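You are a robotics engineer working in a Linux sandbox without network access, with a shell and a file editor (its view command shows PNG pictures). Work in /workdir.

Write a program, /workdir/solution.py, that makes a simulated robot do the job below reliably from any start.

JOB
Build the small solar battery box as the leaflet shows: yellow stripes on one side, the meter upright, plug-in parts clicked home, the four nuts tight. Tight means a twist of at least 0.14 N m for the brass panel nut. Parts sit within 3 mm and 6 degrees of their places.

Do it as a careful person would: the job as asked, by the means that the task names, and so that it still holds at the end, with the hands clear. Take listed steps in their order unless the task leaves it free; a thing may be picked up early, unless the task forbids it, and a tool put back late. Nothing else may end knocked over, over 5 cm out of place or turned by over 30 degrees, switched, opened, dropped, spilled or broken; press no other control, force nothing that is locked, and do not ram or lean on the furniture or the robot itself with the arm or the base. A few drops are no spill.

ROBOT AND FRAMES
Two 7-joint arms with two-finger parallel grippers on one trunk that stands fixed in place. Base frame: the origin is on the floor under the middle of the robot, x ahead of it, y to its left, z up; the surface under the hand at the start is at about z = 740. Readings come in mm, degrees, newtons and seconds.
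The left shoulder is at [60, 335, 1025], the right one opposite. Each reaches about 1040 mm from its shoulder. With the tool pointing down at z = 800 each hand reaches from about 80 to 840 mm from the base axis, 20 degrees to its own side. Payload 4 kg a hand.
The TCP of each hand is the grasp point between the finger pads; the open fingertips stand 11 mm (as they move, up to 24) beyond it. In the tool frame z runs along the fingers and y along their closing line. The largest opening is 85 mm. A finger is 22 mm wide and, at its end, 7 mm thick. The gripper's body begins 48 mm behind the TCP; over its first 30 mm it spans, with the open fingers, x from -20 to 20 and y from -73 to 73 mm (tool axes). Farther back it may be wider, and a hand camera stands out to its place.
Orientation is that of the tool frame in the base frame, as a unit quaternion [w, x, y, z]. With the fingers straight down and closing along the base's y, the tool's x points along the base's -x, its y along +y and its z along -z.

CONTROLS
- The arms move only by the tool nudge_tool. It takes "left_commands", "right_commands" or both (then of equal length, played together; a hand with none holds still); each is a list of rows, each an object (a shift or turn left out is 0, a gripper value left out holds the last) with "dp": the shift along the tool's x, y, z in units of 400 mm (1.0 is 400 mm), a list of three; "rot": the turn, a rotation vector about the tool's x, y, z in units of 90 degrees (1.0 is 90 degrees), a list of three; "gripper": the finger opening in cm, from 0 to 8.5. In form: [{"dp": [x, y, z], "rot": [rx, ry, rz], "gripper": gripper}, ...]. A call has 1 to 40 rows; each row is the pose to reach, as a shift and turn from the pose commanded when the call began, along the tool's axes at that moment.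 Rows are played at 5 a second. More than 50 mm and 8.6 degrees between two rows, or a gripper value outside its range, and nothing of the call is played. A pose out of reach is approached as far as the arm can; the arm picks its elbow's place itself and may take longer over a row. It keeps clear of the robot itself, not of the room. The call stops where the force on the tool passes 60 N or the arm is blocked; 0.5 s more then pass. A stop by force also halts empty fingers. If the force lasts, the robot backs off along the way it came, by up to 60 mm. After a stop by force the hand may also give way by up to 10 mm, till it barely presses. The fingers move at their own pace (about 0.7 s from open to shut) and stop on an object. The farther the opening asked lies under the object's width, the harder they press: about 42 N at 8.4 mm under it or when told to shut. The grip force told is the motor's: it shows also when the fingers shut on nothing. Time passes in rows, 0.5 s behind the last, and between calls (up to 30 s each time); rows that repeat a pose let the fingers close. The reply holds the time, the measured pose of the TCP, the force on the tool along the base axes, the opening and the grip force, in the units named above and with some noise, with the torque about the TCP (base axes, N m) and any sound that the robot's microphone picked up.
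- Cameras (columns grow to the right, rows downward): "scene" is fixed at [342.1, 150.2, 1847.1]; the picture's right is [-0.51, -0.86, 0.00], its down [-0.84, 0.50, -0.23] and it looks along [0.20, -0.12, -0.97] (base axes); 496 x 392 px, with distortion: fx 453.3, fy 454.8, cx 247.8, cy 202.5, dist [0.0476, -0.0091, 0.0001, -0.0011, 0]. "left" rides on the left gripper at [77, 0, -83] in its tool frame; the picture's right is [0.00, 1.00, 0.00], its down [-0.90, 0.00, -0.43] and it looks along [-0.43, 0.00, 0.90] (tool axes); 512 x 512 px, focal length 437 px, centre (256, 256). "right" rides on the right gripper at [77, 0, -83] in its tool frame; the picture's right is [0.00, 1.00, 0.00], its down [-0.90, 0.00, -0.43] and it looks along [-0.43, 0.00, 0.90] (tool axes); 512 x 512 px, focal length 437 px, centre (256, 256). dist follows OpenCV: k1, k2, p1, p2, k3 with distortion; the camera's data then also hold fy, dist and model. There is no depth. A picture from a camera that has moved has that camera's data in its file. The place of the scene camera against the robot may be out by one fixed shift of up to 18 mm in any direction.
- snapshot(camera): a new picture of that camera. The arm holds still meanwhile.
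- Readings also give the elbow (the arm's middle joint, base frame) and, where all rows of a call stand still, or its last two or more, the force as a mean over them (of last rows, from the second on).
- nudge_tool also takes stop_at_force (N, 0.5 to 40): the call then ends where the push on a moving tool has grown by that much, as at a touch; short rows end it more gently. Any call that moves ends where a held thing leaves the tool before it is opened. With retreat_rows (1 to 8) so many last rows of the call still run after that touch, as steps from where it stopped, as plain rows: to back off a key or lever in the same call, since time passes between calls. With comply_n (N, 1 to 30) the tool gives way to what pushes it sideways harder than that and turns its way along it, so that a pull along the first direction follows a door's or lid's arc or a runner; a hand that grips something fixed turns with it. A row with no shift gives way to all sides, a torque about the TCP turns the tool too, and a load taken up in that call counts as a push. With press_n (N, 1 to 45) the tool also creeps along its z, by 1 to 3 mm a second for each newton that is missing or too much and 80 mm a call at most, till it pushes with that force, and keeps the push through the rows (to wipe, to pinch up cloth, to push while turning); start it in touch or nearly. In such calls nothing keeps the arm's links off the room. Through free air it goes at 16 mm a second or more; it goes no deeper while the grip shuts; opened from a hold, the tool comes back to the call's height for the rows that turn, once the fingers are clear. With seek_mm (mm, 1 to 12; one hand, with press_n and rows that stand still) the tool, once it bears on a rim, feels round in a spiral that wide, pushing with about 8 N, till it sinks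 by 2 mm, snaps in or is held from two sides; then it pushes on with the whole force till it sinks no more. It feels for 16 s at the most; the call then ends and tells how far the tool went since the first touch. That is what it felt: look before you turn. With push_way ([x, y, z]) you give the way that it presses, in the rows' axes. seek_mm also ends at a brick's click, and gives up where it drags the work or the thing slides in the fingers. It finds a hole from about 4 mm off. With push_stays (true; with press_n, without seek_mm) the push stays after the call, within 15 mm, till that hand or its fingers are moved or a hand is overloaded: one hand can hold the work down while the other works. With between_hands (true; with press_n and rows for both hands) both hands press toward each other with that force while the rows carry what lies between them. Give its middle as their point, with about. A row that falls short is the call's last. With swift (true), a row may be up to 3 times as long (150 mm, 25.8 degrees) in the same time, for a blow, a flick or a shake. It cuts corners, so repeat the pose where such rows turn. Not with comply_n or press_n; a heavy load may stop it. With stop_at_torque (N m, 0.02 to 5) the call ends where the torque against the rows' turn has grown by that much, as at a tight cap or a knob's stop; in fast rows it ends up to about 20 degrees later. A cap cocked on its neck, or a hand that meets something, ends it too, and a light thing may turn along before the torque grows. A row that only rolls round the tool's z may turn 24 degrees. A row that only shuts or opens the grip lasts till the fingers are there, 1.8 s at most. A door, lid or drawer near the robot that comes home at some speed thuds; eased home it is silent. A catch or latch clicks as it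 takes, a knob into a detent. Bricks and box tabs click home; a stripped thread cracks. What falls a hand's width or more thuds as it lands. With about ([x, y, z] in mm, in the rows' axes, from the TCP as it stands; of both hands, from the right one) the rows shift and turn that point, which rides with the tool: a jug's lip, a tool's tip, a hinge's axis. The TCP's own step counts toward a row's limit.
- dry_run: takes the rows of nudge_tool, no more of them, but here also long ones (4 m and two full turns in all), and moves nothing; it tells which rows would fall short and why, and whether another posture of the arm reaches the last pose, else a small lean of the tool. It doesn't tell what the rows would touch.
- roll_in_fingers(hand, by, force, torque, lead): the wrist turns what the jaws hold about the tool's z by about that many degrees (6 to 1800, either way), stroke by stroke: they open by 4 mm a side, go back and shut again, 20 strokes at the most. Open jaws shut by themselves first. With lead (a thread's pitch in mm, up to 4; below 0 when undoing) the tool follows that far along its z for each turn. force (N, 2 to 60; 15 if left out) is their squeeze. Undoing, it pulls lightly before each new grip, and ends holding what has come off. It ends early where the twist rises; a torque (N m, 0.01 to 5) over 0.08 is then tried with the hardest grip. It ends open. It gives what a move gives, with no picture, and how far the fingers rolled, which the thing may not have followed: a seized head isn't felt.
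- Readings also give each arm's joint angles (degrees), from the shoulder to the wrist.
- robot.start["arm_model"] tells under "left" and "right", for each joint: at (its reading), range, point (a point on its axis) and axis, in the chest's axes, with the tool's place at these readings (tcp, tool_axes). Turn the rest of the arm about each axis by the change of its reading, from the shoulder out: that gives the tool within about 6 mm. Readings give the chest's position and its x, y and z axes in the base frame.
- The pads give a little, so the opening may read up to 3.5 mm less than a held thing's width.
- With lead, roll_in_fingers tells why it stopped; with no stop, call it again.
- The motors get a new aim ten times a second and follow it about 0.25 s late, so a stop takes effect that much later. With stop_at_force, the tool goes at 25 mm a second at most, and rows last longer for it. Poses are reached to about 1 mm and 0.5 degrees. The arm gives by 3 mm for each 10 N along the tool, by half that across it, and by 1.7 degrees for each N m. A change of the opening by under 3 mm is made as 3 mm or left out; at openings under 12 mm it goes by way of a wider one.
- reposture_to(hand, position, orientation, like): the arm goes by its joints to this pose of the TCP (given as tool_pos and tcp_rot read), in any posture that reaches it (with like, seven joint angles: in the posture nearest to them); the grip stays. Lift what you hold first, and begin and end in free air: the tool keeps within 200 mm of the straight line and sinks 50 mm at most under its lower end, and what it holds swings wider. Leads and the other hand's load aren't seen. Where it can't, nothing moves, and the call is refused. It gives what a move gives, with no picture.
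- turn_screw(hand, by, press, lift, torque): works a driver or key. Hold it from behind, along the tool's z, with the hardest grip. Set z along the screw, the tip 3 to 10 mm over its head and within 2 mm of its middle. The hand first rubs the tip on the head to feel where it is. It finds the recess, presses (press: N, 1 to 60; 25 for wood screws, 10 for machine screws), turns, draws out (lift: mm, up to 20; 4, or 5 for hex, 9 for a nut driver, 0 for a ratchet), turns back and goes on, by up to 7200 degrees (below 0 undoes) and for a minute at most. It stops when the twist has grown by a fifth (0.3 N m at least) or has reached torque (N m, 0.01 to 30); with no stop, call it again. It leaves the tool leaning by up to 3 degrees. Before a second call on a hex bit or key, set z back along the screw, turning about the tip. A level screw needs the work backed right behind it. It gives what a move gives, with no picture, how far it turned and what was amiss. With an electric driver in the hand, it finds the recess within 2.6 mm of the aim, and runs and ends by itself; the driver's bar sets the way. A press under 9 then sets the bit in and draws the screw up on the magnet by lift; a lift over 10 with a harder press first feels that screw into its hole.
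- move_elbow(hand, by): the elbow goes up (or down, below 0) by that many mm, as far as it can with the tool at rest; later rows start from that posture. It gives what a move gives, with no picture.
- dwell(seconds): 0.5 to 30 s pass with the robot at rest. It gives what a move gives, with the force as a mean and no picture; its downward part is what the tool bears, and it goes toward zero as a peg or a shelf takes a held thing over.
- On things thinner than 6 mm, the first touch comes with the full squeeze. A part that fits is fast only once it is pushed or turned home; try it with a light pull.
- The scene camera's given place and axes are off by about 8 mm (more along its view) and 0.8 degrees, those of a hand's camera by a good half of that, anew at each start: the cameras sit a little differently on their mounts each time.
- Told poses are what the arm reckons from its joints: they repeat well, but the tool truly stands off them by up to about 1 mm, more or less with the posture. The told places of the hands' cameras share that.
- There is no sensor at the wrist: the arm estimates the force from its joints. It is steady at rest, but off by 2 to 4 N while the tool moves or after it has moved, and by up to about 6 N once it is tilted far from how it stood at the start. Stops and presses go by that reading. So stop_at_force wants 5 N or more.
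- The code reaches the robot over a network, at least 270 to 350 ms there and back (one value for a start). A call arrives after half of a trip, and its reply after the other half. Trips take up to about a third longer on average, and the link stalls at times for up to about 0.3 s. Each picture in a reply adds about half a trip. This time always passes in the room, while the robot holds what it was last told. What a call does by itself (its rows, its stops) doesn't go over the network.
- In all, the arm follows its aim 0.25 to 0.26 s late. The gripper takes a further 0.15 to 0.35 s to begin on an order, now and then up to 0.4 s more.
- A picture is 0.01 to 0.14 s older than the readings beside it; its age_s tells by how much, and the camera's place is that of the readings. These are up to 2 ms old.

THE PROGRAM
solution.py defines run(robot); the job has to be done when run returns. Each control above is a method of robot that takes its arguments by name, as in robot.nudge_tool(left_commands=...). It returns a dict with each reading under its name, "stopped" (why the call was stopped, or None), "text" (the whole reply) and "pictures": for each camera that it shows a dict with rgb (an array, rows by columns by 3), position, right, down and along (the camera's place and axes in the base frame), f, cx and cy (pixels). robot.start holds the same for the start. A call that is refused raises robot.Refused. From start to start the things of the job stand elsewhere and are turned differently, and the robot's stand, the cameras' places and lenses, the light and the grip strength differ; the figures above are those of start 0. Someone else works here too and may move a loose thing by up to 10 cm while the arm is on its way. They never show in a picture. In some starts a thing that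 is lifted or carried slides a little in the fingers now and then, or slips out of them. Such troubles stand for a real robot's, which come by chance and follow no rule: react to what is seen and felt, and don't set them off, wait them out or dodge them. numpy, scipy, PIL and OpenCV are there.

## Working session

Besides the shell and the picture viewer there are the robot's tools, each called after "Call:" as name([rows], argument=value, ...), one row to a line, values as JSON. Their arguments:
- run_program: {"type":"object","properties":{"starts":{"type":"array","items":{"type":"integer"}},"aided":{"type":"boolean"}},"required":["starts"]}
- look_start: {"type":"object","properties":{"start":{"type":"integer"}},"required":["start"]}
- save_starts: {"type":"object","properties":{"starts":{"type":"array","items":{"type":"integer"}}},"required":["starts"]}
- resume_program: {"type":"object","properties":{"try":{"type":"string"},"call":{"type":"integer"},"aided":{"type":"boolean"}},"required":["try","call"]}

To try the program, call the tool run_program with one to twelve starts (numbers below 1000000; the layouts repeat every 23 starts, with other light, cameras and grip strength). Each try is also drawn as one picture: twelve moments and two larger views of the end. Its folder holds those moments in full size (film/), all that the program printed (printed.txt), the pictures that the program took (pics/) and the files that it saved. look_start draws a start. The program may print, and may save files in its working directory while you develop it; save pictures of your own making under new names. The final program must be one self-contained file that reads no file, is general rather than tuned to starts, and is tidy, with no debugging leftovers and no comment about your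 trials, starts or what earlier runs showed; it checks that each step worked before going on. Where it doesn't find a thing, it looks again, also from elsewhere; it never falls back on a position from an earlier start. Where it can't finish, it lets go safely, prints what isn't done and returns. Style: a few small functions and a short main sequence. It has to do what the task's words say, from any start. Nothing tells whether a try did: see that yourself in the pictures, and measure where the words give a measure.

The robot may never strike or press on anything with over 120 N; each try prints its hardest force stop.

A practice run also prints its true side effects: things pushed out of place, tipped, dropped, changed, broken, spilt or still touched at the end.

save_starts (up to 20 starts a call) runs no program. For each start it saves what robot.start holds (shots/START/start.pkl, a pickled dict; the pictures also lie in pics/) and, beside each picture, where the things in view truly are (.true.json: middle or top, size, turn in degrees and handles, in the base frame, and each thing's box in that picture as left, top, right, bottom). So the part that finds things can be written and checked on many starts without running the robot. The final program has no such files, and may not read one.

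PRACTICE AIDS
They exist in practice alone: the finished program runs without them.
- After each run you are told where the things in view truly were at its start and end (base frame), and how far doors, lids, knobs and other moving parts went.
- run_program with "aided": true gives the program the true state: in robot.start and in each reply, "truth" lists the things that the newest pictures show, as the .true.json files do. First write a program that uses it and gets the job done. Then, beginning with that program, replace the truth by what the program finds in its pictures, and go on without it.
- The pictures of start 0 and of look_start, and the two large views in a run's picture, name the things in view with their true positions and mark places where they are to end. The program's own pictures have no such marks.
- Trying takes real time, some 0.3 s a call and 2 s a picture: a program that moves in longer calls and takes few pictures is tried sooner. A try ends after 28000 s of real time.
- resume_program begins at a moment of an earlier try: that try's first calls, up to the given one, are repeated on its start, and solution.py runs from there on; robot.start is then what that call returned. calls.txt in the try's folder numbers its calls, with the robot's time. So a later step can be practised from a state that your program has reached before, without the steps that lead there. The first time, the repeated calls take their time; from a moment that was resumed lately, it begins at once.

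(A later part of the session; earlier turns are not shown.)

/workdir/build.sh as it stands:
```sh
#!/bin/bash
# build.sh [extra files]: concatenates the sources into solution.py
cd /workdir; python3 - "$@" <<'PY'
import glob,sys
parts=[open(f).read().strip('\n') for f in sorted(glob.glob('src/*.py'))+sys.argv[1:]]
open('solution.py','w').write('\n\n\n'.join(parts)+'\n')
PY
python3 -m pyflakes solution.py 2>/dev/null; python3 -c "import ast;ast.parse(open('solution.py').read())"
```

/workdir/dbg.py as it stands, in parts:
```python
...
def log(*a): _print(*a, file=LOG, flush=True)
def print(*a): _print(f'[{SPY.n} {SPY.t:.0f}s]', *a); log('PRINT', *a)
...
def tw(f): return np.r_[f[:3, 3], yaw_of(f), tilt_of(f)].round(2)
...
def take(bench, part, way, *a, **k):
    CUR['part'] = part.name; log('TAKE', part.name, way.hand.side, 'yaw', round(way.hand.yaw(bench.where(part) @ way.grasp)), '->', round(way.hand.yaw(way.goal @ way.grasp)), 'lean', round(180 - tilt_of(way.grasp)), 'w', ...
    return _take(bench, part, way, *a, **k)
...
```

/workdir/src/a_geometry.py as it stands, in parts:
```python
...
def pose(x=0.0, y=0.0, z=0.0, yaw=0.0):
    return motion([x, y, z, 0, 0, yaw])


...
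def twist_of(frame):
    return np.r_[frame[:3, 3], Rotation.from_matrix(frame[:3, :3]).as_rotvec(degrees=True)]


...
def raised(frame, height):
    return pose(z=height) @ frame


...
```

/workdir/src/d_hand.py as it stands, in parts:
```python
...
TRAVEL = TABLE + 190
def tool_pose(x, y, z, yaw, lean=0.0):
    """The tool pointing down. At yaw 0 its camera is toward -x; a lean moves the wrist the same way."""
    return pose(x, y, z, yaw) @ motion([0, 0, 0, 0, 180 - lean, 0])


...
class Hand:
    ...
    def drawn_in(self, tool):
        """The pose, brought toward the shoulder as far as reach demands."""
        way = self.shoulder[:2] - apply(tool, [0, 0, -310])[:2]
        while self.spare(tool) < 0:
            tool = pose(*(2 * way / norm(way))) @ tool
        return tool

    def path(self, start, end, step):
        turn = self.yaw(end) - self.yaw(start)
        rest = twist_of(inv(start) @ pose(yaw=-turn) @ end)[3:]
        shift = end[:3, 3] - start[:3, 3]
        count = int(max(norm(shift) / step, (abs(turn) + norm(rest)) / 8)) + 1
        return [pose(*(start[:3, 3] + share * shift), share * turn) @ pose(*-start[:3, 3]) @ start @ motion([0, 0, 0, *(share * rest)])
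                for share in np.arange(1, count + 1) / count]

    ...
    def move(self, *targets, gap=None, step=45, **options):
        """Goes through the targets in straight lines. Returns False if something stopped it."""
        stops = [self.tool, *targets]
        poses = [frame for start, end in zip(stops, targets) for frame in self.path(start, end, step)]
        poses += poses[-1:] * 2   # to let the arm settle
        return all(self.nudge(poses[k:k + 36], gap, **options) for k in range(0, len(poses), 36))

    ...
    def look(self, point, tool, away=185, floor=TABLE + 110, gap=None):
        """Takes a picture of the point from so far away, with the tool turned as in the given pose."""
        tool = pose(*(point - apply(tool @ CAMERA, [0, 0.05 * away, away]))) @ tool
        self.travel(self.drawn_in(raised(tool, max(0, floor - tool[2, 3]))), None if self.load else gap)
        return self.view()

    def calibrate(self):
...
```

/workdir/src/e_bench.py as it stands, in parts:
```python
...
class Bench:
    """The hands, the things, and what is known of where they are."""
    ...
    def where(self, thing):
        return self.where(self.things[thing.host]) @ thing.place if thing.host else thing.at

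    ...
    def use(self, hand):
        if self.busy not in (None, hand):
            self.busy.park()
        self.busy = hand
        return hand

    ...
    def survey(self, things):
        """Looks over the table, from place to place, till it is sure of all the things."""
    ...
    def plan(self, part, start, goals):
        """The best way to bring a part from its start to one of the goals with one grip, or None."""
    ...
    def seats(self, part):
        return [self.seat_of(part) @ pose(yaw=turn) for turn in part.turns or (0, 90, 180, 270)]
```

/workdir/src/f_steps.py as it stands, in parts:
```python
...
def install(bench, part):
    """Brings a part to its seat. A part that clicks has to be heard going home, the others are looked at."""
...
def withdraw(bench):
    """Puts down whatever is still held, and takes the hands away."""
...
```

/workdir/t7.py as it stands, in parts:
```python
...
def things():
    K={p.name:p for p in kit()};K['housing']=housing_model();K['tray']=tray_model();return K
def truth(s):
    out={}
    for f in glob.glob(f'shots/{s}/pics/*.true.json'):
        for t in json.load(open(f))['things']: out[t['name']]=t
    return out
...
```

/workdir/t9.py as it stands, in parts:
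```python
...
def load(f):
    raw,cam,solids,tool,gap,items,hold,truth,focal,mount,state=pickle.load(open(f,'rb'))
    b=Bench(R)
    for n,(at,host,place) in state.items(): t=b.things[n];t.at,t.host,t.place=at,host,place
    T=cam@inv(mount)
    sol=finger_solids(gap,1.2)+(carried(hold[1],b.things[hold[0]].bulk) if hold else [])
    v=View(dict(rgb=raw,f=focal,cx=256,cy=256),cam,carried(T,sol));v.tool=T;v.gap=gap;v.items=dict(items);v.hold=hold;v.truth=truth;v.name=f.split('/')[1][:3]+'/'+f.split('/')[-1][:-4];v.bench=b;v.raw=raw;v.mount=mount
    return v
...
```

```bash
cd /workdir && cat src/f_steps.py; cat dbg.py
```

```text
# ---------------------------------------------------------------- the steps

def near(one, other, shift, turn=360):
    step = twist_of(inv(one) @ other)
    return norm(step[:3]) < shift and norm(step[3:]) < turn


def behold(bench, hand, thing, point, tool, away=185, floor=TABLE + 110, gap=None):
    """Looks at a thing before the hand goes to it. Returns the picture, or None if the thing has been moved."""
    before = bench.where(thing)
    for farther in (0, 45):
        view = bench.use(hand).look(point, tool, away + farther, floor + farther, gap)
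        if bench.see(view, thing):
            break
    else:
        bench.survey([bench.things['tray'] if thing.host == 'tray' else thing])
        view = bench.use(hand).look(point, tool, away, floor, gap)
    return view if near(before, bench.where(thing), 12, 8 if thing.turns else 360) else None


def take(bench, part, way):
    """Grips the part and lifts it."""
    hand, start = way.hand, bench.where(part)
    if not behold(bench, hand, part, apply(start, [0, 0, part.size[2]]), start @ way.grasp, gap=way.width + 12):
        raise Setback(f'the {part.name} is not where it was')
    target = bench.where(part) @ way.grasp
    hand.move(raised(target, part.size[2] + 15), raised(target, part.size[2] - part.tips + 6))
    if hand.move(target, stop_at_force=10) or hand.tool[2, 3] < target[2, 3] + 2:
        hand.grip(0)
    if abs(hand.gap - way.width) > 3:
        hand.let_go(way.width + 12)
        raise Setback(f'the fingers missed the {part.name}')
    hold = pose(*apply(inv(hand.tool), target[:3, 3]) * [1, 0, 1]) @ inv(way.grasp)
    if not part.host:   # the fingers may have pushed it
        frame, share = fit(hand.view(), part, hand.tool @ hold, (3, 3, 0, 0, 0, 3))
        hold = inv(hand.tool) @ frame if share > 0.55 else hold
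    hand.load, hand.hold, hand.width = part, hold, way.width
    hand.move(raised(hand.tool, 16), step=8)


def allow_for_slide(hand, view):
    """Measures how far the held part has slid down or turned in the fingers."""
    part, held = hand.load, hand.tool @ hand.hold
    view.solids = carried(hand.tool, finger_solids(hand.gap, 1.2))
    fits = [fit(view, part, raised(held, -slide), (0.15, 0.15, 3, 0.3, 0.3, 0.3)) for slide in (0, 3, 6, 9)]
    frame, share = max(fits, key=lambda result: result[1])
    if share > 0.55 and held[2, 3] - frame[2, 3] > 2:
        held = frame
    hand.hold = inv(hand.tool) @ held @ pose(yaw=turn_of(view, part, held) if part.marked else 0)


def lower(hand, seat):
    """Lowers the held part toward its seat till it bears on something."""
    target = seat @ inv(hand.hold)
    hand.move(hand.drawn_in(raised(target, hand.tool[2, 3] - target[2, 3] - 10)))
    if hand.move(raised(target, hand.load.peg + 6), stop_at_force=12):
        hand.move(raised(target, -2), step=4, stop_at_force=7)


def push_home(hand, seat):
    """Pushes the held part into its seat, feeling for it if need be. Returns whether it went home."""
    part, hand.clicked = hand.load, False
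    force = 25 if part.clicks else 10
    lower(hand, seat)
    if part.marked or hand.height_over(seat) > 4:
        allow_for_slide(hand, hand.view())
    askew = yaw_of(inv(hand.tool @ hand.hold) @ seat)
    if part.marked and abs(askew) > 1.5 and not hand.clicked:
        hand.move(hand.tool @ hand.hold @ pose(yaw=askew) @ inv(hand.hold))
    if hand.height_over(seat) < part.peg + 5:
        hand.press(force, rows=6)
        if not hand.clicked and hand.height_over(seat) > part.peg - 3:
            hand.press(force, seek_mm=4)
        if part.clicks and not hand.clicked and abs(hand.height_over(seat)) < part.peg:
            hand.press(38, rows=6)
    return hand.clicked if part.clicks else -4 < hand.height_over(seat) < 2.5


def put(bench, hand, place):
    """Carries the held part to its place on its host and pushes it home. Returns whether that worked."""
    host = bench.things[hand.load.seat[0]]
    seat = bench.where(host) @ place
    tool, floor = seat @ inv(hand.hold), TABLE + 135 + inv(hand.hold)[2, 3]
    if hand.spare(tool) < -8:
        return False
    if hand.load.name == 'panel':   # it hides its host from the camera
        view = hand.look(seat[:3, 3], tool, floor=floor)
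    else:
        view = behold(bench, hand, host, seat[:3, 3], tool, floor=floor)
    if not view:
        return False
    allow_for_slide(hand, view)
    if push_home(hand, bench.where(host) @ place):
        return True
    hand.move(raised(hand.tool, 44))
    return False


def set_down(bench, hand):
    """Sets the held part down at the place noted for it, and lets go."""
    rest = bench.where(hand.load)
    bench.use(hand).travel(hand.drawn_in(raised(rest @ inv(hand.hold), 50)))
    lower(hand, rest)
    hand.let_go(hand.width + 5)


def turn_round(bench, part):
    """Stands the part on the tray in such a way that another grip can bring it to its seat."""
    for x, y, yaw in product((60, 0), (85, 27), (0, 90, 180, 270)):
        place = pose(x, y, TRAY_TOP + part.peg, yaw)
        rest = bench.things['tray'].at @ place
        way = bench.plan(part, bench.where(part), [rest])
        if way and bench.plan(part, rest, bench.seats(part)):
            take(bench, part, way)
            part.host, part.place = 'tray', place
            return set_down(bench, way.hand)
    raise Failed(f'the {part.name} is out of reach')


def choose_berth(bench):
    """A place for the housing, clear of other things, where the hands reach all of it."""
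    housing = bench.things['housing']
    others = [box for thing in bench.things.values() if not thing.host and thing is not housing
              for box in carried(thing.at, thing.bulk)]
    foot = rect(0, 0, 2, *housing.size[:2], step=10)[:, :3]

    def cost(shift):
        stops = [housing.at @ pose(*(share * np.array(shift))) for share in (0.25, 0.5, 0.75, 1)]
        rooms = [distance(apply(stop, foot), others) for stop in stops]
        return norm(shift) / 2 + max(0, stops[-1][0, 3] - 560) + 20 * max(0, 3 - min(rooms)) + 3 * max(0, 22 - rooms[-1])

    return housing.at @ pose(*min(product(range(-60, 61, 6), range(-90, 1, 6)), key=cost))


def draw_near(bench):
    """Slides the housing to its berth: by its front wall, or by the panel's handle once that is on."""
    housing, panel = bench.things['housing'], bench.things['panel']
    if bench.berth is None or near(housing.at, bench.berth, 20, 12):
        return
    thing, y, tips, width = (panel, 0, RIM + 20, 13) if panel.host else (housing, -68.5, RIM - 16, 3)
    grasp = tool_pose(0, y, tips + fingertip(width), 180)
    hand = max(bench.hands, key=lambda hand: hand.spare(housing.at @ grasp))
    if not behold(bench, hand, thing, apply(housing.at, [0, -10, tips - 30]), housing.at @ grasp, 230, gap=width + 17):
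        raise Setback('the housing is not where it was')
    hand.move(raised(housing.at @ grasp, 45), raised(housing.at @ grasp, 22))
    if hand.move(housing.at @ grasp, stop_at_force=10):
        hand.grip(0)
    held = -1 < hand.gap - width < 4
    if held:
        hand.move(bench.berth @ grasp, step=8)
        housing.at = bench.berth.copy()
    hand.let_go(width + 17)
    if not held:
        raise Setback('the fingers missed the housing')


def seated(bench, hand, part):
    """Whether a picture shows the part in its place."""
    for away in (185, 230):
        view = hand.look(apply(bench.where(part), [0, 0, part.size[2]]), hand.tool, away, gap=60)
        bench.see(view, part if part.name == 'panel' else bench.things[part.host])
        frame, share = fit(view, top_of(part), bench.where(part), (1, 1, 3, 0, 0, 2))
        if share > 0.6 and near(frame, bench.where(part), 3):
            return True
    return False


def install(bench, part):
    """Brings a part to its seat. A part that clicks has to be heard going home, the others are looked at."""
    draw_near(bench)
    host = bench.things[part.seat[0]]
    way = bench.plan(part, bench.where(part), bench.seats(part))
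    if way is None:
        turn_round(bench, part)
        way = bench.plan(part, bench.where(part), bench.seats(part))
    hand, place = way.hand, inv(bench.where(host)) @ way.goal
    if part.name == 'panel' and not behold(bench, hand, host, apply(host.at, [0, 0, BOARD]), way.goal @ way.grasp, 230):
        raise Setback('the housing is not where it was')
    take(bench, part, way)
    if not any(put(bench, hand, place) for _ in range(3)):
        set_down(bench, hand)
        raise Setback(f'the {part.name} did not go home')
    part.host, part.place = host.name, place
    hand.let_go(way.width + 5)
    if part.name in ('battery', 'panel') and not seated(bench, hand, part):
        part.at, part.host = bench.where(part), None
        raise Setback(f'the {part.name} does not sit right')


def tighten(bench, nut):
    """Runs a nut down its stud, and twists it till a fresh grip no longer turns it."""
    def grasp(yaw):
        return tool_pose(*apply(bench.where(panel), [*nut.seat[1:3], LID + 5 + fingertip(20)]), yaw)

    draw_near(bench)
    panel = bench.things['panel']
    hand = max(bench.hands, key=lambda hand: min(hand.spare(grasp(180)), 20) + (hand is bench.busy))
    if not behold(bench, hand, panel, bench.where(nut)[:3, 3], grasp(180), gap=32):
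        raise Setback('the box is not where it was')
    hand.move(raised(grasp(180), 34), raised(grasp(180), 20))
    tight = False
    for twist in (0.2, 0.2, 0.2, 0.2, 0.16, 0.16):
        if hand.gap < 26 or not hand.move(grasp(yaw_of(hand.tool)), stop_at_force=10):
            break
        tight = hand.roll(1800, twist) and hand.reading['fingers rolled'] < 60
        if tight:
            hand.roll(120, 0.35)   # a last pull, about as hard as the fingers can hold
            break
    hand.let_go(30)
    nut.place[2, 3] = LID
    if not (tight and seated(bench, hand, nut)):
        raise Setback(f'{nut.name} is not tight')


def attempt(step, *arguments):
    for _ in range(6):
        try:
            return step(*arguments)
        except Setback as setback:
            print(f'{setback}; trying again')
    raise Failed('too many setbacks')


def withdraw(bench):
    """Puts down whatever is still held, and takes the hands away."""
    for hand in bench.hands:
        if hand.load:
            with suppress(Setback):
                set_down(bench, hand)
    bench.busy.park()


def run(robot):
    bench = Bench(robot)
    left_to_do = list(bench.parts)
    try:
        for hand in reversed(bench.hands):
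            bench.use(hand).calibrate()
        bench.survey([thing for thing in bench.things.values() if not thing.host])
        for part in bench.parts:
            if part.name == 'relay':
                bench.berth = choose_berth(bench)
            attempt(install, bench, part)
            if part.name.startswith('nut'):
                attempt(tighten, bench, part)
            left_to_do.remove(part)
        print('The battery box is built.')
    except (Failed, robot.Refused) as failure:
        print(f'Stopped: {failure}. Not done: {", ".join(part.name for part in left_to_do)}.')
    withdraw(bench)
# ================= DEV ONLY
import pickle, time, os, traceback
np.set_printoptions(precision=2, suppress=True, linewidth=200)
STD = ('time', 'left', 'right', 'chest', 'truth', 'stops so far')
LOG = open('log.txt', 'w'); _print = print
def log(*a): _print(*a, file=LOG, flush=True)
def print(*a): _print(f'[{SPY.n} {SPY.t:.0f}s]', *a); log('PRINT', *a)
class Spy:
    def __init__(s, robot):
        s.r = robot; s.start = robot.start; s.Refused = robot.Refused; s.n = 0; s.t = 0; s.truth = robot.start.get('truth')
    def __getattr__(s, name):
        def call(**kw):
            out = getattr(s.r, name)(**kw); s.n += 1; s.t = out.get('time') or s.t
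            if name == 'snapshot': s.truth = out.get('truth'); return out
            side = kw.get('hand') or ('left' if 'left_commands' in kw else 'right')
            extra = [l.split("; the commanded")[0] for l in out["text"].split("\n") if l.strip() and not l.startswith(STD)]
            opts = {k: v for k, v in kw.items() if 'commands' not in k and k not in ('push_way', 'hand')}
            rows = kw.get(side + '_commands', [])
            log(f"  #{s.n} t{out.get('time')} {name[:5]} {side[0]} n{len(rows)} {opts or ''} {out.get(side+'_tool_pos')} F{out.get(side+'_wrist_force')} M{out.get(side+'_moment')} gap{out.get(side+'_finger_gap')}/{out.get(side+'_finger_force')} {' | '.join(extra)[:400]}")
            return out
        return call
def tw(f): return np.r_[f[:3, 3], yaw_of(f), tilt_of(f)].round(2)
def keep(name, *things): pickle.dump(things, open(f'{name}.pkl', 'wb'))
CUR = dict(view=None, n=0, part='')
def flush_view():
    v = CUR['view']
    if v is None: return
    im = cv2.resize(np.clip(v.image, 0, 255).astype(np.uint8), None, fx=1.5, fy=1.5, interpolation=cv2.INTER_CUBIC)
    for th, fr in v.items.values():
        o = moved(fr, th.outline); o = o[v.shown(o, carried(fr, th.solids))]
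        for u in (v.project(o[:, :3]) + .5) * 1.5 - .5: cv2.circle(im, tuple(np.round(u).astype(int)), 1, (255, 0, 255), -1)
    cv2.imwrite(f'{v.name}.jpg', im[..., ::-1])
    keep(v.name, v.raw, v.camera, v.solids, v.tool, v.gap, [(th.name, fr) for th, fr in v.items.values()], v.hold, v.truth, v.focal, v.mount, v.state)
    CUR['view'] = None
_vinit = View.__init__
def _vi(s, picture, *a, **k): _vinit(s, picture, *a, **k); s.raw = picture['rgb']
View.__init__ = _vi
_view = Hand.view
def _v(h):
    flush_view(); v = _view(h); CUR['n'] += 1
    v.name = f"{CUR['n']:03d}_{CUR['part']}".replace(' ', '_'); v.items = {}; v.tool = h.tool; v.gap = h.gap; v.truth = SPY.truth; v.mount = h.mount
    v.hold = (h.load.name, h.hold) if h.load else None; CUR['view'] = v
    v.state = {n: (t.at, t.host, t.place) for n, t in CUR['bench'].things.items()}
    log('VIEW', v.name, h.side, 'call', SPY.n, tw(h.tool))
    if h.load and v.truth:
        c = apply(h.tool @ h.hold, [0, 0, h.load.size[2] / 2]); ts = v.truth['things'] if isinstance(v.truth, dict) else v.truth
        t = min(ts, key=lambda t: norm(np.array(t.get('centre', t.get('top', [0, 0, 0]))) - c), default=None)
        if t and 'centre' in t: log('   truth held', t['name'], (np.array(t['centre']) - c) @ h.tool[:3, :3], round(wrapped(t['yaw'] - yaw_of(h.tool @ h.hold)), 1), t['tilt'])
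    return v
Hand.view = _v
_fit = fit
def fit(view, thing, guess, *a, **k):
    fr, sh = _fit(view, thing, guess, *a, **k)
    if hasattr(view, 'items'):
        log(f'   fit {thing.name} {twist_of(inv(guess) @ fr)} share {sh:.2f} at {tw(fr)}')
        if sh >= view.__dict__.setdefault('best', {}).get(thing.name, 0): view.items[thing.name] = thing, fr; view.best[thing.name] = sh
    return fr, sh
_cm = camera_mount
def camera_mount(shots):
    M, sh = _cm(shots); log('MOUNT', [g for g, _ in shots], M[:3, 3] - [77, 0, -83.2], twist_of(inv(CAMERA) @ M)[3:], round(sh, 2)); return M, sh
_binit = Bench.__init__
def _bi(s, robot): _binit(s, robot); CUR['bench'] = s
Bench.__init__ = _bi
_take = take
def take(bench, part, way, *a, **k):
    CUR['part'] = part.name; log('TAKE', part.name, way.hand.side, 'yaw', round(way.hand.yaw(bench.where(part) @ way.grasp)), '->', round(way.hand.yaw(way.goal @ way.grasp)), 'lean', round(180 - tilt_of(way.grasp)), 'w', way.width)
    return _take(bench, part, way, *a, **k)
_ph = push_home
def push_home(hand, seat):
    r = _ph(hand, seat); log('PUT', hand.load.name, r, twist_of(inv(seat) @ hand.tool @ hand.hold)); return r
_cb = choose_berth
def choose_berth(bench):
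    b = _cb(bench); log('PULL', twist_of(inv(bench.things['housing'].at) @ b)); return b
_seated = seated
def seated(bench, hand, part):
    r = _seated(bench, hand, part); log('CONFIRM', part.name, r); return r
_afs = allow_for_slide
def allow_for_slide(hand, view):
    h = hand.hold; _afs(hand, view); d = twist_of(inv(h) @ hand.hold)
    if abs(d).max() > .5: log('SLIDE', hand.load.name, d)
_run = run
def run(robot):
    global SPY
    SPY = Spy(robot); t = time.time()
    try: _run(SPY)
    except Exception: print(traceback.format_exc())
    flush_view(); print('real s', round(time.time() - t))
```

```bash
cd /workdir && ls runs/ | tail -8; ls runs/025_start110 | tail -50; ls runs/025_start110/film; cat runs/025_start110/printed.txt | tail -40; cat t9.py sheet.py rep.sh lg.sh
```

```text
022_start11
023_start106
023_start108
024_start122
024_start131
025_start110
025_start127
025_start139
076_green_lamp.pkl
077_green_lamp.jpg
077_green_lamp.pkl
078_green_lamp.jpg
078_green_lamp.pkl
079_green_lamp.jpg
079_green_lamp.pkl
080_green_lamp.jpg
080_green_lamp.pkl
081_green_lamp.jpg
081_green_lamp.pkl
082_green_lamp.jpg
082_green_lamp.pkl
083_green_lamp.jpg
083_green_lamp.pkl
084_green_lamp.jpg
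084_green_lamp.pkl
085_green_lamp.jpg
085_green_lamp.pkl
086_green_lamp.jpg
086_green_lamp.pkl
087_green_lamp.jpg
087_green_lamp.pkl
088_green_lamp.jpg
088_green_lamp.pkl
089_green_lamp.jpg
089_green_lamp.pkl
090_green_lamp.jpg
090_green_lamp.pkl
091_green_lamp.jpg
091_green_lamp.pkl
092_green_lamp.jpg
092_green_lamp.pkl
093_green_lamp.jpg
093_green_lamp.pkl
094_green_lamp.jpg
094_green_lamp.pkl
095_green_lamp.jpg
095_green_lamp.pkl
096_green_lamp.jpg
096_green_lamp.pkl
097_green_lamp.jpg
097_green_lamp.pkl
calls.txt
film
film.png
log.txt
pics
printed.txt
solution.py
00_0s.png
01_75s.png
02_126s.png
03_180s.png
04_251s.png
05_345s.png
06_529s.png
07_862s.png
08_1246s.png
09_1535s.png
10_1793s.png
11_2021s.png
[30 108s] the battery slipped out of the fingers; trying again
[32 110s] the battery is not where it was; trying again
[413 1682s] the green lamp slipped out of the fingers; trying again
[427 1746s] the green lamp is not where it was; trying again
[446 1815s] the fingers missed the green lamp; trying again
[465 1881s] the fingers missed the green lamp; trying again
[479 1947s] the green lamp is not where it was; trying again
[493 2017s] the green lamp is not where it was; trying again
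[493 2017s] Stopped: too many setbacks. Not done: green lamp.
[494 2021s] real s 2854
import pickle,glob,time,json,sys
for f in sorted(glob.glob('/workdir/src/[a-f]_*.py')): exec(open(f).read())
np.set_printoptions(precision=2,suppress=True,linewidth=170)
class R: start=pickle.load(open('shots/0/start.pkl','rb'))
def load(f):
    raw,cam,solids,tool,gap,items,hold,truth,focal,mount,state=pickle.load(open(f,'rb'))
    b=Bench(R)
    for n,(at,host,place) in state.items(): t=b.things[n];t.at,t.host,t.place=at,host,place
    T=cam@inv(mount)
    sol=finger_solids(gap,1.2)+(carried(hold[1],b.things[hold[0]].bulk) if hold else [])
    v=View(dict(rgb=raw,f=focal,cx=256,cy=256),cam,carried(T,sol));v.tool=T;v.gap=gap;v.items=dict(items);v.hold=hold;v.truth=truth;v.name=f.split('/')[1][:3]+'/'+f.split('/')[-1][:-4];v.bench=b;v.raw=raw;v.mount=mount
    return v
def views(*pats): return [load(f) for p in pats for f in sorted(glob.glob(f'runs/{p}.pkl'))]
def overlay(view,items,s=1,gain=1.3):
    im=cv2.resize((255*(np.clip(view.image,0,255)/255.)**(1/gain)).astype(np.uint8),None,fx=s,fy=s,interpolation=cv2.INTER_CUBIC)
    for th,fr in items:
        o=moved(fr,th.outline);o=o[view.shown(o,carried(fr,th.solids))]
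        fo,ac,w=view.edges(o,1.5);ok=(abs(((view.project(o[:,:3])-fo)*ac).sum(1))<1.2)&(w>.1)
        for u,k in zip((view.project(o[:,:3])+.5)*s-.5,ok): cv2.circle(im,tuple(np.round(u).astype(int)),1,(0,255,0) if k else (255,0,255),-1)
    cv2.putText(im,view.name,(4,14),0,.5,(255,255,0));return im
from ortho import save,tile
import cv2,glob,sys,numpy as np
from ortho import tile
r=sys.argv[1];ims=[]
size=int(sys.argv[2])
for p in sys.argv[3:]:
    for f in sorted(glob.glob(f'runs/{r}/{p}*.jpg')):
        im=cv2.imread(f);im=(255*(im/255.)**.75).astype(np.uint8);im=cv2.resize(im,(size,size),interpolation=cv2.INTER_AREA);cv2.putText(im,f.split('/')[-1][:-4],(4,14),0,.5,(0,255,255));ims.append(im)
cv2.imwrite('pics/m.png',tile(ims,min(len(ims),1560//size)))
#!/bin/bash
# rep.sh RUN...: short report
for r in "$@"; do L=runs/$r/log.txt; echo "== $r grip $(grep -oE 'gap[0-9.]+/[0-9.]+' $L | cut -d/ -f2 | sort -n | tail -1) views $(grep -c VIEW $L)"
grep -E "PUT.*False|seek|PRINT|SLIDE|CONFIRM.*False|'press_n': 38|heard: [^s]" $L | sed -E "s/ +/ /g; s/^ (#[0-9]+).*seek_mm.*touch:/\1 SEEK/; s/^ (#[0-9]+).*'press_n': 38.*gap/\1 P38 /" | cut -c1-110
grep -E 'roll_' $L | sed -E "s/.*torque': ([0-9.]+).*rolled: ([0-9.]+).*strokes: ([0-9]+)(.{0,4}).*/\2\4/" | tr '\n' ' ' | sed 's/\.0//g; s/ | s/!/g'; echo
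grep -E 'VIEW|fit (panel|housing|tray)' $L | awk '/VIEW/{v=$2; n=0; next} {if(n++==0){match($0,/share [0-9.]+/); s=substr($0,RSTART+6,4); if(s<0.75 && v!~/_$/) printf "%s %s %s; ", v, $2, s}}'; echo; done
#!/bin/bash
# lg.sh RUN 'start regex' N [occurrence]
awk -v p="$2" -v n="$3" -v o="${4:-1}" '$0~p{c++} c>=o{if(k++<n)print}' runs/$1*/log.txt | sed -E 's/ M\[[^]]*\]//; s/stops so far[^|]*\|?//; s/stopped in row ([0-9]+) \([a-z]+ hand\):/STOP\1/; s/the force on the tool changed by as much as was asked//; s/nudge //; s/stop_at_force/saf/; s/ +/ /g' | cut -c1-170
```

```bash
cd /workdir && grep -n "TAKE green" runs/025_start110/log.txt | head; awk '/TAKE green/{f=1} f' runs/025_start110/log.txt | cut -c1-260 | head -70
```

```text
674:TAKE green lamp right yaw -168 -> -78 lean 0 w 13
685:TAKE green lamp right yaw -168 -> -78 lean 0 w 13
737:TAKE green lamp right yaw -168 -> -78 lean 0 w 13
794:TAKE green lamp right yaw -168 -> -78 lean 0 w 13
851:TAKE green lamp right yaw -168 -> -78 lean 0 w 13
903:TAKE green lamp right yaw -168 -> -78 lean 0 w 13
TAKE green lamp right yaw -168 -> -78 lean 0 w 13
  #407 t1670.8 nudge r n12  [704.6, -245.2, 852.2] F[-1.2, 1.1, -0.1] M[-0.23, 0.0, 0.11] gap25.3/0.1 
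VIEW 067_green_lamp right call 408 [ 704.6  -245.2   852.2  -167.95  179.77]
   fit tray [-0.17  0.04  0.06  0.    0.   -0.19] share 0.95 at [ 622.85 -170.2   740.06  -78.42    0.  ]
   fit green lamp [-0.01  0.08  0.    0.    0.    0.  ] share 0.93 at [ 693.89 -247.51  758.06  -78.42    0.  ]
  #409 t1673.1 nudge r n4  [693.8, -247.0, 802.0] F[-2.7, -0.7, -1.6] M[-0.1, -0.41, 0.14] gap25.3/0.2 
  #410 t1675.1 nudge r n3 {'stop_at_force': 10} [693.9, -247.4, 785.4] F[-1.8, -0.5, -2.4] M[-0.08, -0.13, 0.07] gap25.3/0.0 
  #411 t1677.0 nudge r n2  [694.0, -247.4, 785.7] F[-1.8, -0.6, -2.1] M[-0.04, -0.14, 0.06] gap14.0/38.0 
  #412 t1679.0 nudge r n5  [693.6, -247.4, 801.5] F[-1.5, 0.1, -2.5] M[-0.19, 0.09, -0.11] gap14.0/37.8 
  #413 t1681.8 nudge r n18  [653.7, -64.6, 928.9] F[-0.6, 1.3, -0.2] M[-0.14, -0.15, 0.14] gap0.0/27.2 heard: thud | stopped in row 11 (right hand): the held thing left the tool
PRINT the green lamp slipped out of the fingers; trying again
TAKE green lamp right yaw -168 -> -78 lean 0 w 13
  #414 t1685.3 nudge r n12  [704.1, -245.3, 851.5] F[-2.4, -0.4, 0.5] M[-0.15, -0.28, 0.14] gap24.8/0.0 
VIEW 068_green_lamp right call 415 [ 704.1  -245.3   851.5  -168.18  179.77]
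   fit tray [-0.01  0.06 -0.    0.    0.    0.02] share 0.57 at [ 622.91 -170.19  740.    -78.4     0.  ]
   fit tray [-0. -0.  0.  0.  0. -0.] share 0.57 at [ 622.9  -170.18  740.    -78.41    0.  ]
   fit tray [-0.62  2.95 -0.02  0.    0.   -0.36] share 0.61 at [ 628.61 -168.99  739.98  -78.45    0.  ]
   fit tray [ 0.06  1.29 -0.01  0.    0.    0.23] share 0.29 at [ 648.14 -155.31  739.99  -91.64    0.  ]
   fit tray [ 1.11 -1.64  0.    0.    0.    1.54] share 0.38 at [ 633.35 -165.49  740.    -81.84    0.  ]
   fit tray [0.54 1.95 0.   0.   0.   0.15] share 0.35 at [ 612.85 -187.88  740.    -65.21    0.  ]
   fit green lamp [ 0.28 -1.32  0.    0.    0.    0.  ] share 0.21 at [ 692.65 -248.05  758.    -78.42    0.  ]
   fit green lamp [ 0.04 -0.02 -0.    0.    0.    0.  ] share 0.32 at [ 692.64 -248.09  758.    -78.42    0.  ]
   fit green lamp [-1.54  1.12  0.01  0.    0.    0.  ] share 0.61 at [ 749.14 -209.59  758.01   -0.      0.  ]
   fit green lamp [ 0.18 -0.19 -0.    0.    0.    0.  ] share 0.36 at [ 699.67 -246.91  758.     -0.      0.  ]
   fit green lamp [-0.18  0.03  0.01  0.    0.    0.  ] share 0.39 at [ 740.91 -164.29  758.01   -0.      0.  ]
   fit green lamp [-0.54  0.63  0.    0.    0.    0.  ] share 0.29 at [ 759.74 -256.48  758.     -0.      0.  ]
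  #416 t1693.8 nudge r n4  [725.6, -240.6, 894.9] F[-1.1, 0.8, -2.1] M[-0.3, -0.2, -0.1] gap24.8/0.0 
VIEW 069_green_lamp right call 417 [ 725.6  -240.6   894.9  -168.75  179.68]
   fit tray [-0.14  0.42 -0.    0.    0.    0.07] share 0.64 at [ 623.23 -169.99  740.    -78.35    0.  ]
   fit tray [ 0.  0.  0.  0.  0. -0.] share 0.64 at [ 623.23 -169.99  740.    -78.35    0.  ]
   fit tray [-0.76 -2.5   0.01  0.    0.   -0.27] share 0.64 at [ 623.25 -169.98  740.01  -78.35    0.  ]
   fit tray [-1.38  1.28  0.01  0.    0.    0.25] share 0.22 at [ 648.18 -153.87  740.01  -91.61    0.  ]
   fit tray [ 0.97 -0.32 -0.01  0.    0.    1.02] share 0.35 at [ 610.99 -189.22  739.99  -63.28    0.  ]
   fit tray [ 3.2  -1.7   0.01  0.    0.    1.57] share 0.40 at [595.24 -68.78 740.01 -70.15   0.  ]
   fit green lamp [ 0.24 -1.54  0.    0.    0.   -0.  ] share 0.21 at [ 692.9  -247.75  758.    -78.35    0.  ]
   fit green lamp [-0.12 -0.04 -0.    0.    0.   -0.  ] share 0.21 at [ 692.84 -247.64  758.    -78.35    0.  ]
   fit green lamp [ 0.12 -0.22 -0.    0.    0.    0.  ] share 0.39 at [ 700.08 -246.63  758.     -0.      0.  ]
   fit green lamp [ 0.82  0.31 -0.    0.    0.    0.  ] share 0.50 at [ 676.78 -134.9   758.     -0.      0.  ]
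   fit green lamp [-1.93  1.4   0.01  0.    0.    0.  ] share 0.61 at [ 749.23 -209.01  758.01   -0.      0.  ]
   fit green lamp [ 0.54 -0.35  0.    0.    0.    0.  ] share 0.42 at [ 814.1  -239.56  758.     -0.      0.  ]
  #418 t1702.9 nudge r n13  [400.7, -450.3, 1001.6] F[-1.1, -1.4, -0.2] M[0.13, -0.1, 0.18] gap24.8/0.0 
  #419 t1706.3 nudge l n9  [580.5, 372.7, 1009.8] F[0.4, 2.1, 1.9] M[-0.24, -0.14, -0.05] gap85.1/0.1 
VIEW 070_green_lamp left call 420 [ 580.5   372.7  1009.8    12.03  165.1 ]
   fit tray [ 1.79 -1.62  0.01  0.    0.    1.17] share 0.42 at [382.74 180.33 740.01  -0.6    0.  ]
   fit tray [ 1.19  0.7  -0.01  0.    0.    0.04] share 0.89 at [440.07 291.03 739.99 101.78   0.  ]
   fit tray [-1.89 -0.46  0.02  0.    0.   -1.04] share 0.44 at [411.73 276.2  740.02  97.53   0.  ]
   fit tray [-1.96  2.62 -0.    0.    0.   -0.69] share 0.39 at [401.89 177.02 740.    34.29   0.  ]
  #421 t1716.6 nudge l n10  [580.9, 123.1, 1010.8] F[1.3, 1.7, 2.0] M[-0.08, 0.05, -0.02] gap85.1/0.0 
VIEW 071_green_lamp left call 422 [ 580.9   123.1  1010.8    12.03  165.1 ]
   fit tray [ 0.41  1.7   0.06  0.    0.   -0.75] share 0.36 at [510.09   5.75 740.06   9.85   0.  ]
   fit tray [-3.88 -1.88  0.01  0.    0.   -0.47] share 0.34 at [488.44  73.56 740.01   8.01   0.  ]
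   fit tray [ 1.12 -1.01  0.02  0.    0.    1.17] share 0.34 at [752.57  29.45 740.02 149.55   0.  ]
   fit tray [-0.47  2.58 -0.08  0.    0.   -0.32] share 0.35 at [618.39  48.67 739.92  86.59   0.  ]
  #423 t1726.6 nudge l n13  [400.0, 450.6, 999.5] F[2.1, 0.1, 2.0] M[-0.06, 0.06, -0.03] gap85.1/0.1 
  #424 t1733.3 nudge r n26  [633.9, -182.6, 1009.8] F[-3.0, -1.1, -0.5] M[-0.14, -0.38, -0.12] gap85.1/0.1 
VIEW 072_green_lamp right call 425 [ 633.9  -182.6  1009.8   -12.06  164.96]
   fit tray [ 2.09  1.7  -0.35  0.    0.    0.77] share 0.88 at [ 621.07 -169.73  739.65  -78.37    0.  ]
   fit tray [-1.13 -1.29 -0.35  0.    0.   -0.11] share 0.88 at [ 797.49 -153.84  739.65  101.63    0.  ]
   fit tray [10.14 -7.74 -0.34  0.    0.    7.12] share 0.88 at [ 621.08 -169.71  739.66  -78.38    0.  ]
   fit tray [-3.65 12.71 -0.35  0.    0.   -5.58] share 0.88 at [ 621.06 -169.75  739.65  -78.37    0.  ]
  #426 t1745.7 nudge r n27  [704.5, -245.9, 852.6] F[-0.7, 0.8, 1.6] M[-0.34, 0.0, 0.1] gap24.8/0.0 
VIEW 073_green_lamp right call 427 [ 704.5  -245.9   852.6  -168.29  179.66]
PRINT the green lamp is not where it was; trying again
TAKE green lamp right yaw -168 -> -78 lean 0 w 13
  #428 t1749.4 nudge r n10  [724.1, -79.1, 851.9] F[-1.3, -1.6, -0.7] M[-0.16, -0.02, 0.04] gap24.8/0.0 
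VIEW 074_green_lamp right call 429 [ 724.1   -79.1   851.9  -168.41  179.64]
   fit tray [-0.66 -1.85 -0.09  0.    0.    0.03] share 0.69 at [ 799.44 -154.12  739.91  101.66    0.  ]
   fit tray [ 0.01  0.   -0.05  0.    0.   -0.  ] share 0.73 at [ 799.43 -154.11  739.86  101.66    0.  ]
   fit tray [-0.06  1.09 -0.09  0.    0.   -0.09] share 0.71 at [ 799.44 -154.12  739.91  101.66    0.  ]
   fit tray [ 1.13  0.28 -0.02  0.    0.    0.34] share 0.31 at [ 788.27 -245.7   739.98   87.25    0.  ]
```

```bash
cd /workdir && python3 sheet.py 025_start110 512 067 068 069 072 074 075
```

```text
(no output)
```

View /workdir/pics/m.png

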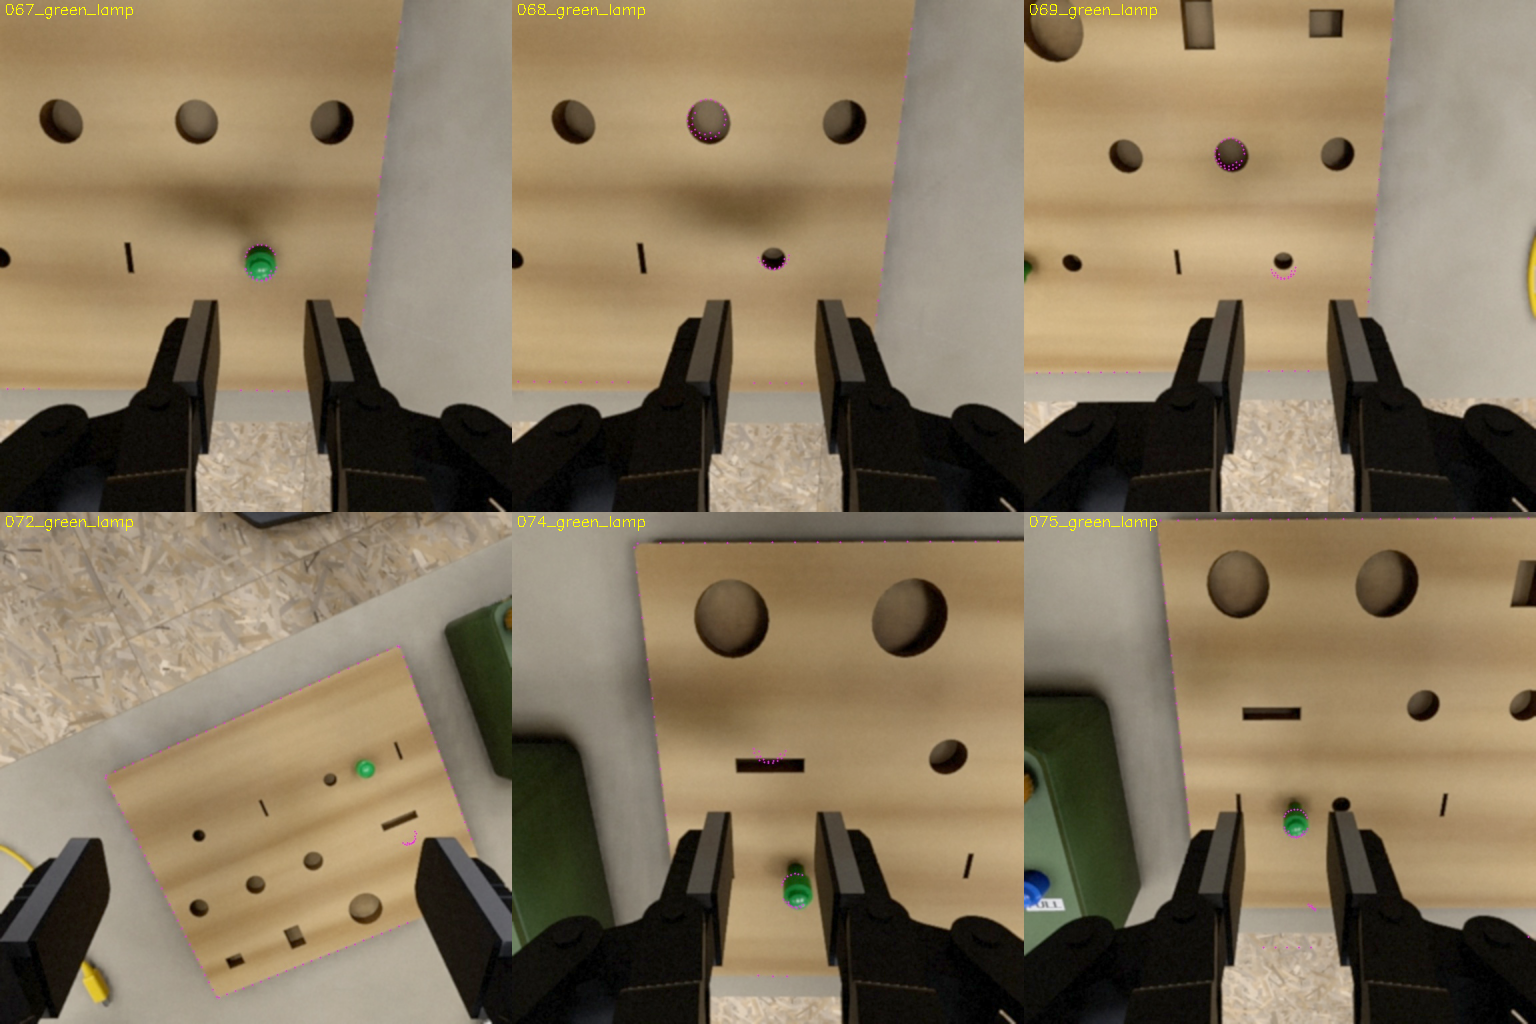

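```bash
cd /workdir && ls; python3 - <<'E'
import json
t=json.load(open('shots/11/pics/000_scene.true.json')) if __import__('os').path.exists('shots/11/pics/000_scene.true.json') else None
print(type(t))
for x in (t['things'] if isinstance(t,dict) else t): print({k:v for k,v in x.items() if k not in('box',)})
E
```

```text
ba.py
ba2.py
ba3.py
build.sh
dbg.py
dev.py
geo.py
he.pkl
hef.pkl
lg.sh
lib0.py
lst.py
m1.py
m2.py
m3.py
m4.py
m5.py
meas.py
mkviews.py
mounts.pkl
ortho.py
pics
plan_t.py
rep.sh
runs
sheet.py
shots
solution.py
src
start0
t1.py
t10.py
t11.py
t12.py
t13.py
t14.py
t15.py
t16.py
t2.py
t3.py
t4.py
t5.py
t6.py
t7.py
t8.py
t9.py
tail.py
views0.pkl
x1.py
x2.py
x3.py
<class 'dict'>
{'name': 'green project housing', 'centre': [698.0, 121.0, 785.0], 'size': [220.0, 140.0, 90.0], 'yaw': -78.0, 'tilt': 0, 'foot_top_z': [740.0, 830.0]}
{'name': 'small lead battery', 'centre': [495.0, 471.0, 769.0], 'size': [97.0, 43.0, 58.0], 'yaw': 48.0, 'tilt': 0, 'foot_top_z': [740.0, 798.0]}
{'name': 'green top panel', 'centre': [665.0, 387.0, 757.0], 'size': [220.0, 140.0, 34.0], 'yaw': -78.0, 'tilt': 0, 'foot_top_z': [740.0, 774.0], 'handles': [[665.0, 387.0, 767.0]]}
{'name': 'red terminal link', 'centre': [492.0, 324.0, 747.0], 'size': [14.0, 54.0, 15.0], 'yaw': -117.0, 'tilt': 0, 'foot_top_z': [740.0, 755.0]}
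{'name': 'black terminal link', 'centre': [541.0, 254.0, 747.0], 'size': [14.0, 54.0, 15.0], 'yaw': -164.0, 'tilt': 0, 'foot_top_z': [740.0, 755.0]}
{'name': 'plug-in charge controller', 'centre': [726.0, -60.0, 768.0], 'size': [50.0, 24.0, 36.0], 'yaw': -78.0, 'tilt': 0, 'foot_top_z': [750.0, 786.0]}
{'name': 'cut-off relay', 'centre': [826.0, -223.0, 766.0], 'size': [24.0, 24.0, 33.0], 'yaw': -78.0, 'tilt': 0, 'foot_top_z': [750.0, 783.0]}
{'name': 'purple blade fuse', 'centre': [693.0, -170.0, 764.0], 'size': [6.0, 19.0, 24.0], 'yaw': -78.0, 'tilt': 0, 'foot_top_z': [751.0, 776.0]}
{'name': 'orange blade fuse', 'centre': [667.0, -52.0, 764.0], 'size': [6.0, 19.0, 24.0], 'yaw': -78.0, 'tilt': 0, 'foot_top_z': [751.0, 776.0]}
{'name': 'brass panel nut', 'centre': [615.0, -64.0, 765.0], 'size': [20.0, 20.0, 14.0], 'yaw': -78.0, 'tilt': 0, 'foot_top_z': [758.0, 772.0]}
{'name': 'brass panel nut', 'centre': [627.0, -122.0, 765.0], 'size': [20.0, 20.0, 14.0], 'yaw': -78.0, 'tilt': 0, 'foot_top_z': [758.0, 772.0]}
{'name': 'brass panel nut', 'centre': [640.0, -181.0, 765.0], 'size': [20.0, 20.0, 14.0], 'yaw': -78.0, 'tilt': 0, 'foot_top_z': [758.0, 772.0]}
{'name': 'brass panel nut', 'centre': [652.0, -240.0, 765.0], 'size': [20.0, 20.0, 14.0], 'yaw': -78.0, 'tilt': 0, 'foot_top_z': [758.0, 772.0]}
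{'name': 'round volt meter', 'centre': [785.0, -32.0, 757.0], 'size': [37.0, 37.0, 23.0], 'yaw': -78.0, 'tilt': 0, 'foot_top_z': [746.0, 769.0]}
{'name': 'teal usb insert', 'centre': [800.0, -101.0, 757.0], 'size': [35.0, 35.0, 23.0], 'yaw': -78.0, 'tilt': 0, 'foot_top_z': [746.0, 769.0]}
{'name': 'red rocker insert', 'centre': [814.0, -166.0, 759.0], 'size': [17.0, 24.0, 26.0], 'yaw': -78.0, 'tilt': 0, 'foot_top_z': [746.0, 772.0]}
```

```bash
cd /workdir && cat > x4.py <<'E'
_main = _run
def _run(robot):
    bench = Bench(robot)
    for hand in reversed(bench.hands):
        bench.use(hand).calibrate()
    bench.survey([thing for thing in bench.things.values() if not thing.host])
    T = bench.things
    order = [('controller', .45), ('orange fuse', .3), ('purple fuse', .9), ('panel', 0), ('nut 1', .6), ('nut 2', .35), ('usb socket', .9), ('rocker', .45), ('meter', .55),
             ('white jack', .3), ('black jack', .5), ('yellow jack', 1), ('blue lamp', .6), ('green lamp', .2)]
    for name, share in order:
        part = T[name]
        try:
            if name == 'panel':
                install(bench, part); continue
            way = bench.plan(part, bench.where(part), bench.seats(part))
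            if way is None:
                print('no way', name); continue
            take(bench, part, way); hand = way.hand
            tool = way.goal @ way.grasp
            ends = [hand.drawn_in(raised(e, max(0, TRAVEL - e[2, 3]))) for e in (hand.tool, tool)]
            hand.move(ends[0])
            poses = hand.path(hand.tool, ends[1], 45); k = max(0, int(share * len(poses)) - 2)
            twists = [twist_of(inv(hand.tool) @ f) for f in poses[:k + 4]]
            rows = [{'dp': list(t[:3] / 400), 'rot': list(t[3:] / 90), 'gripper': (way.width + 4) / 10 if i >= k else 0} for i, t in enumerate(twists)]
            hand.load = None
            hand.reading = robot.nudge_tool(**{hand.side + '_commands': rows})
            at = np.r_[poses[min(k + 2, len(poses) - 1)][:2, 3], 770]
            log('DROP', name, tw(hand.tool), at)
            for away in (300, 200):
                v = hand.look(at, tool_pose(0, 0, 0, 12 * hand.sign, -15), away, gap=85)
            ts = v.truth['things'] if isinstance(v.truth, dict) else v.truth
            for t in ts:
                if t.get('tilt', 0) > 1 or (norm(np.array(t.get('centre', [0, 0])[:2]) - at[:2]) < 70): log('   truth', t)
            part.host, part.at = None, pose(2000, 0, 0)
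        except Setback as s:
            print(s)
    withdraw(bench)
E
./build.sh dbg.py x4.py
```

```text
(no output)
```

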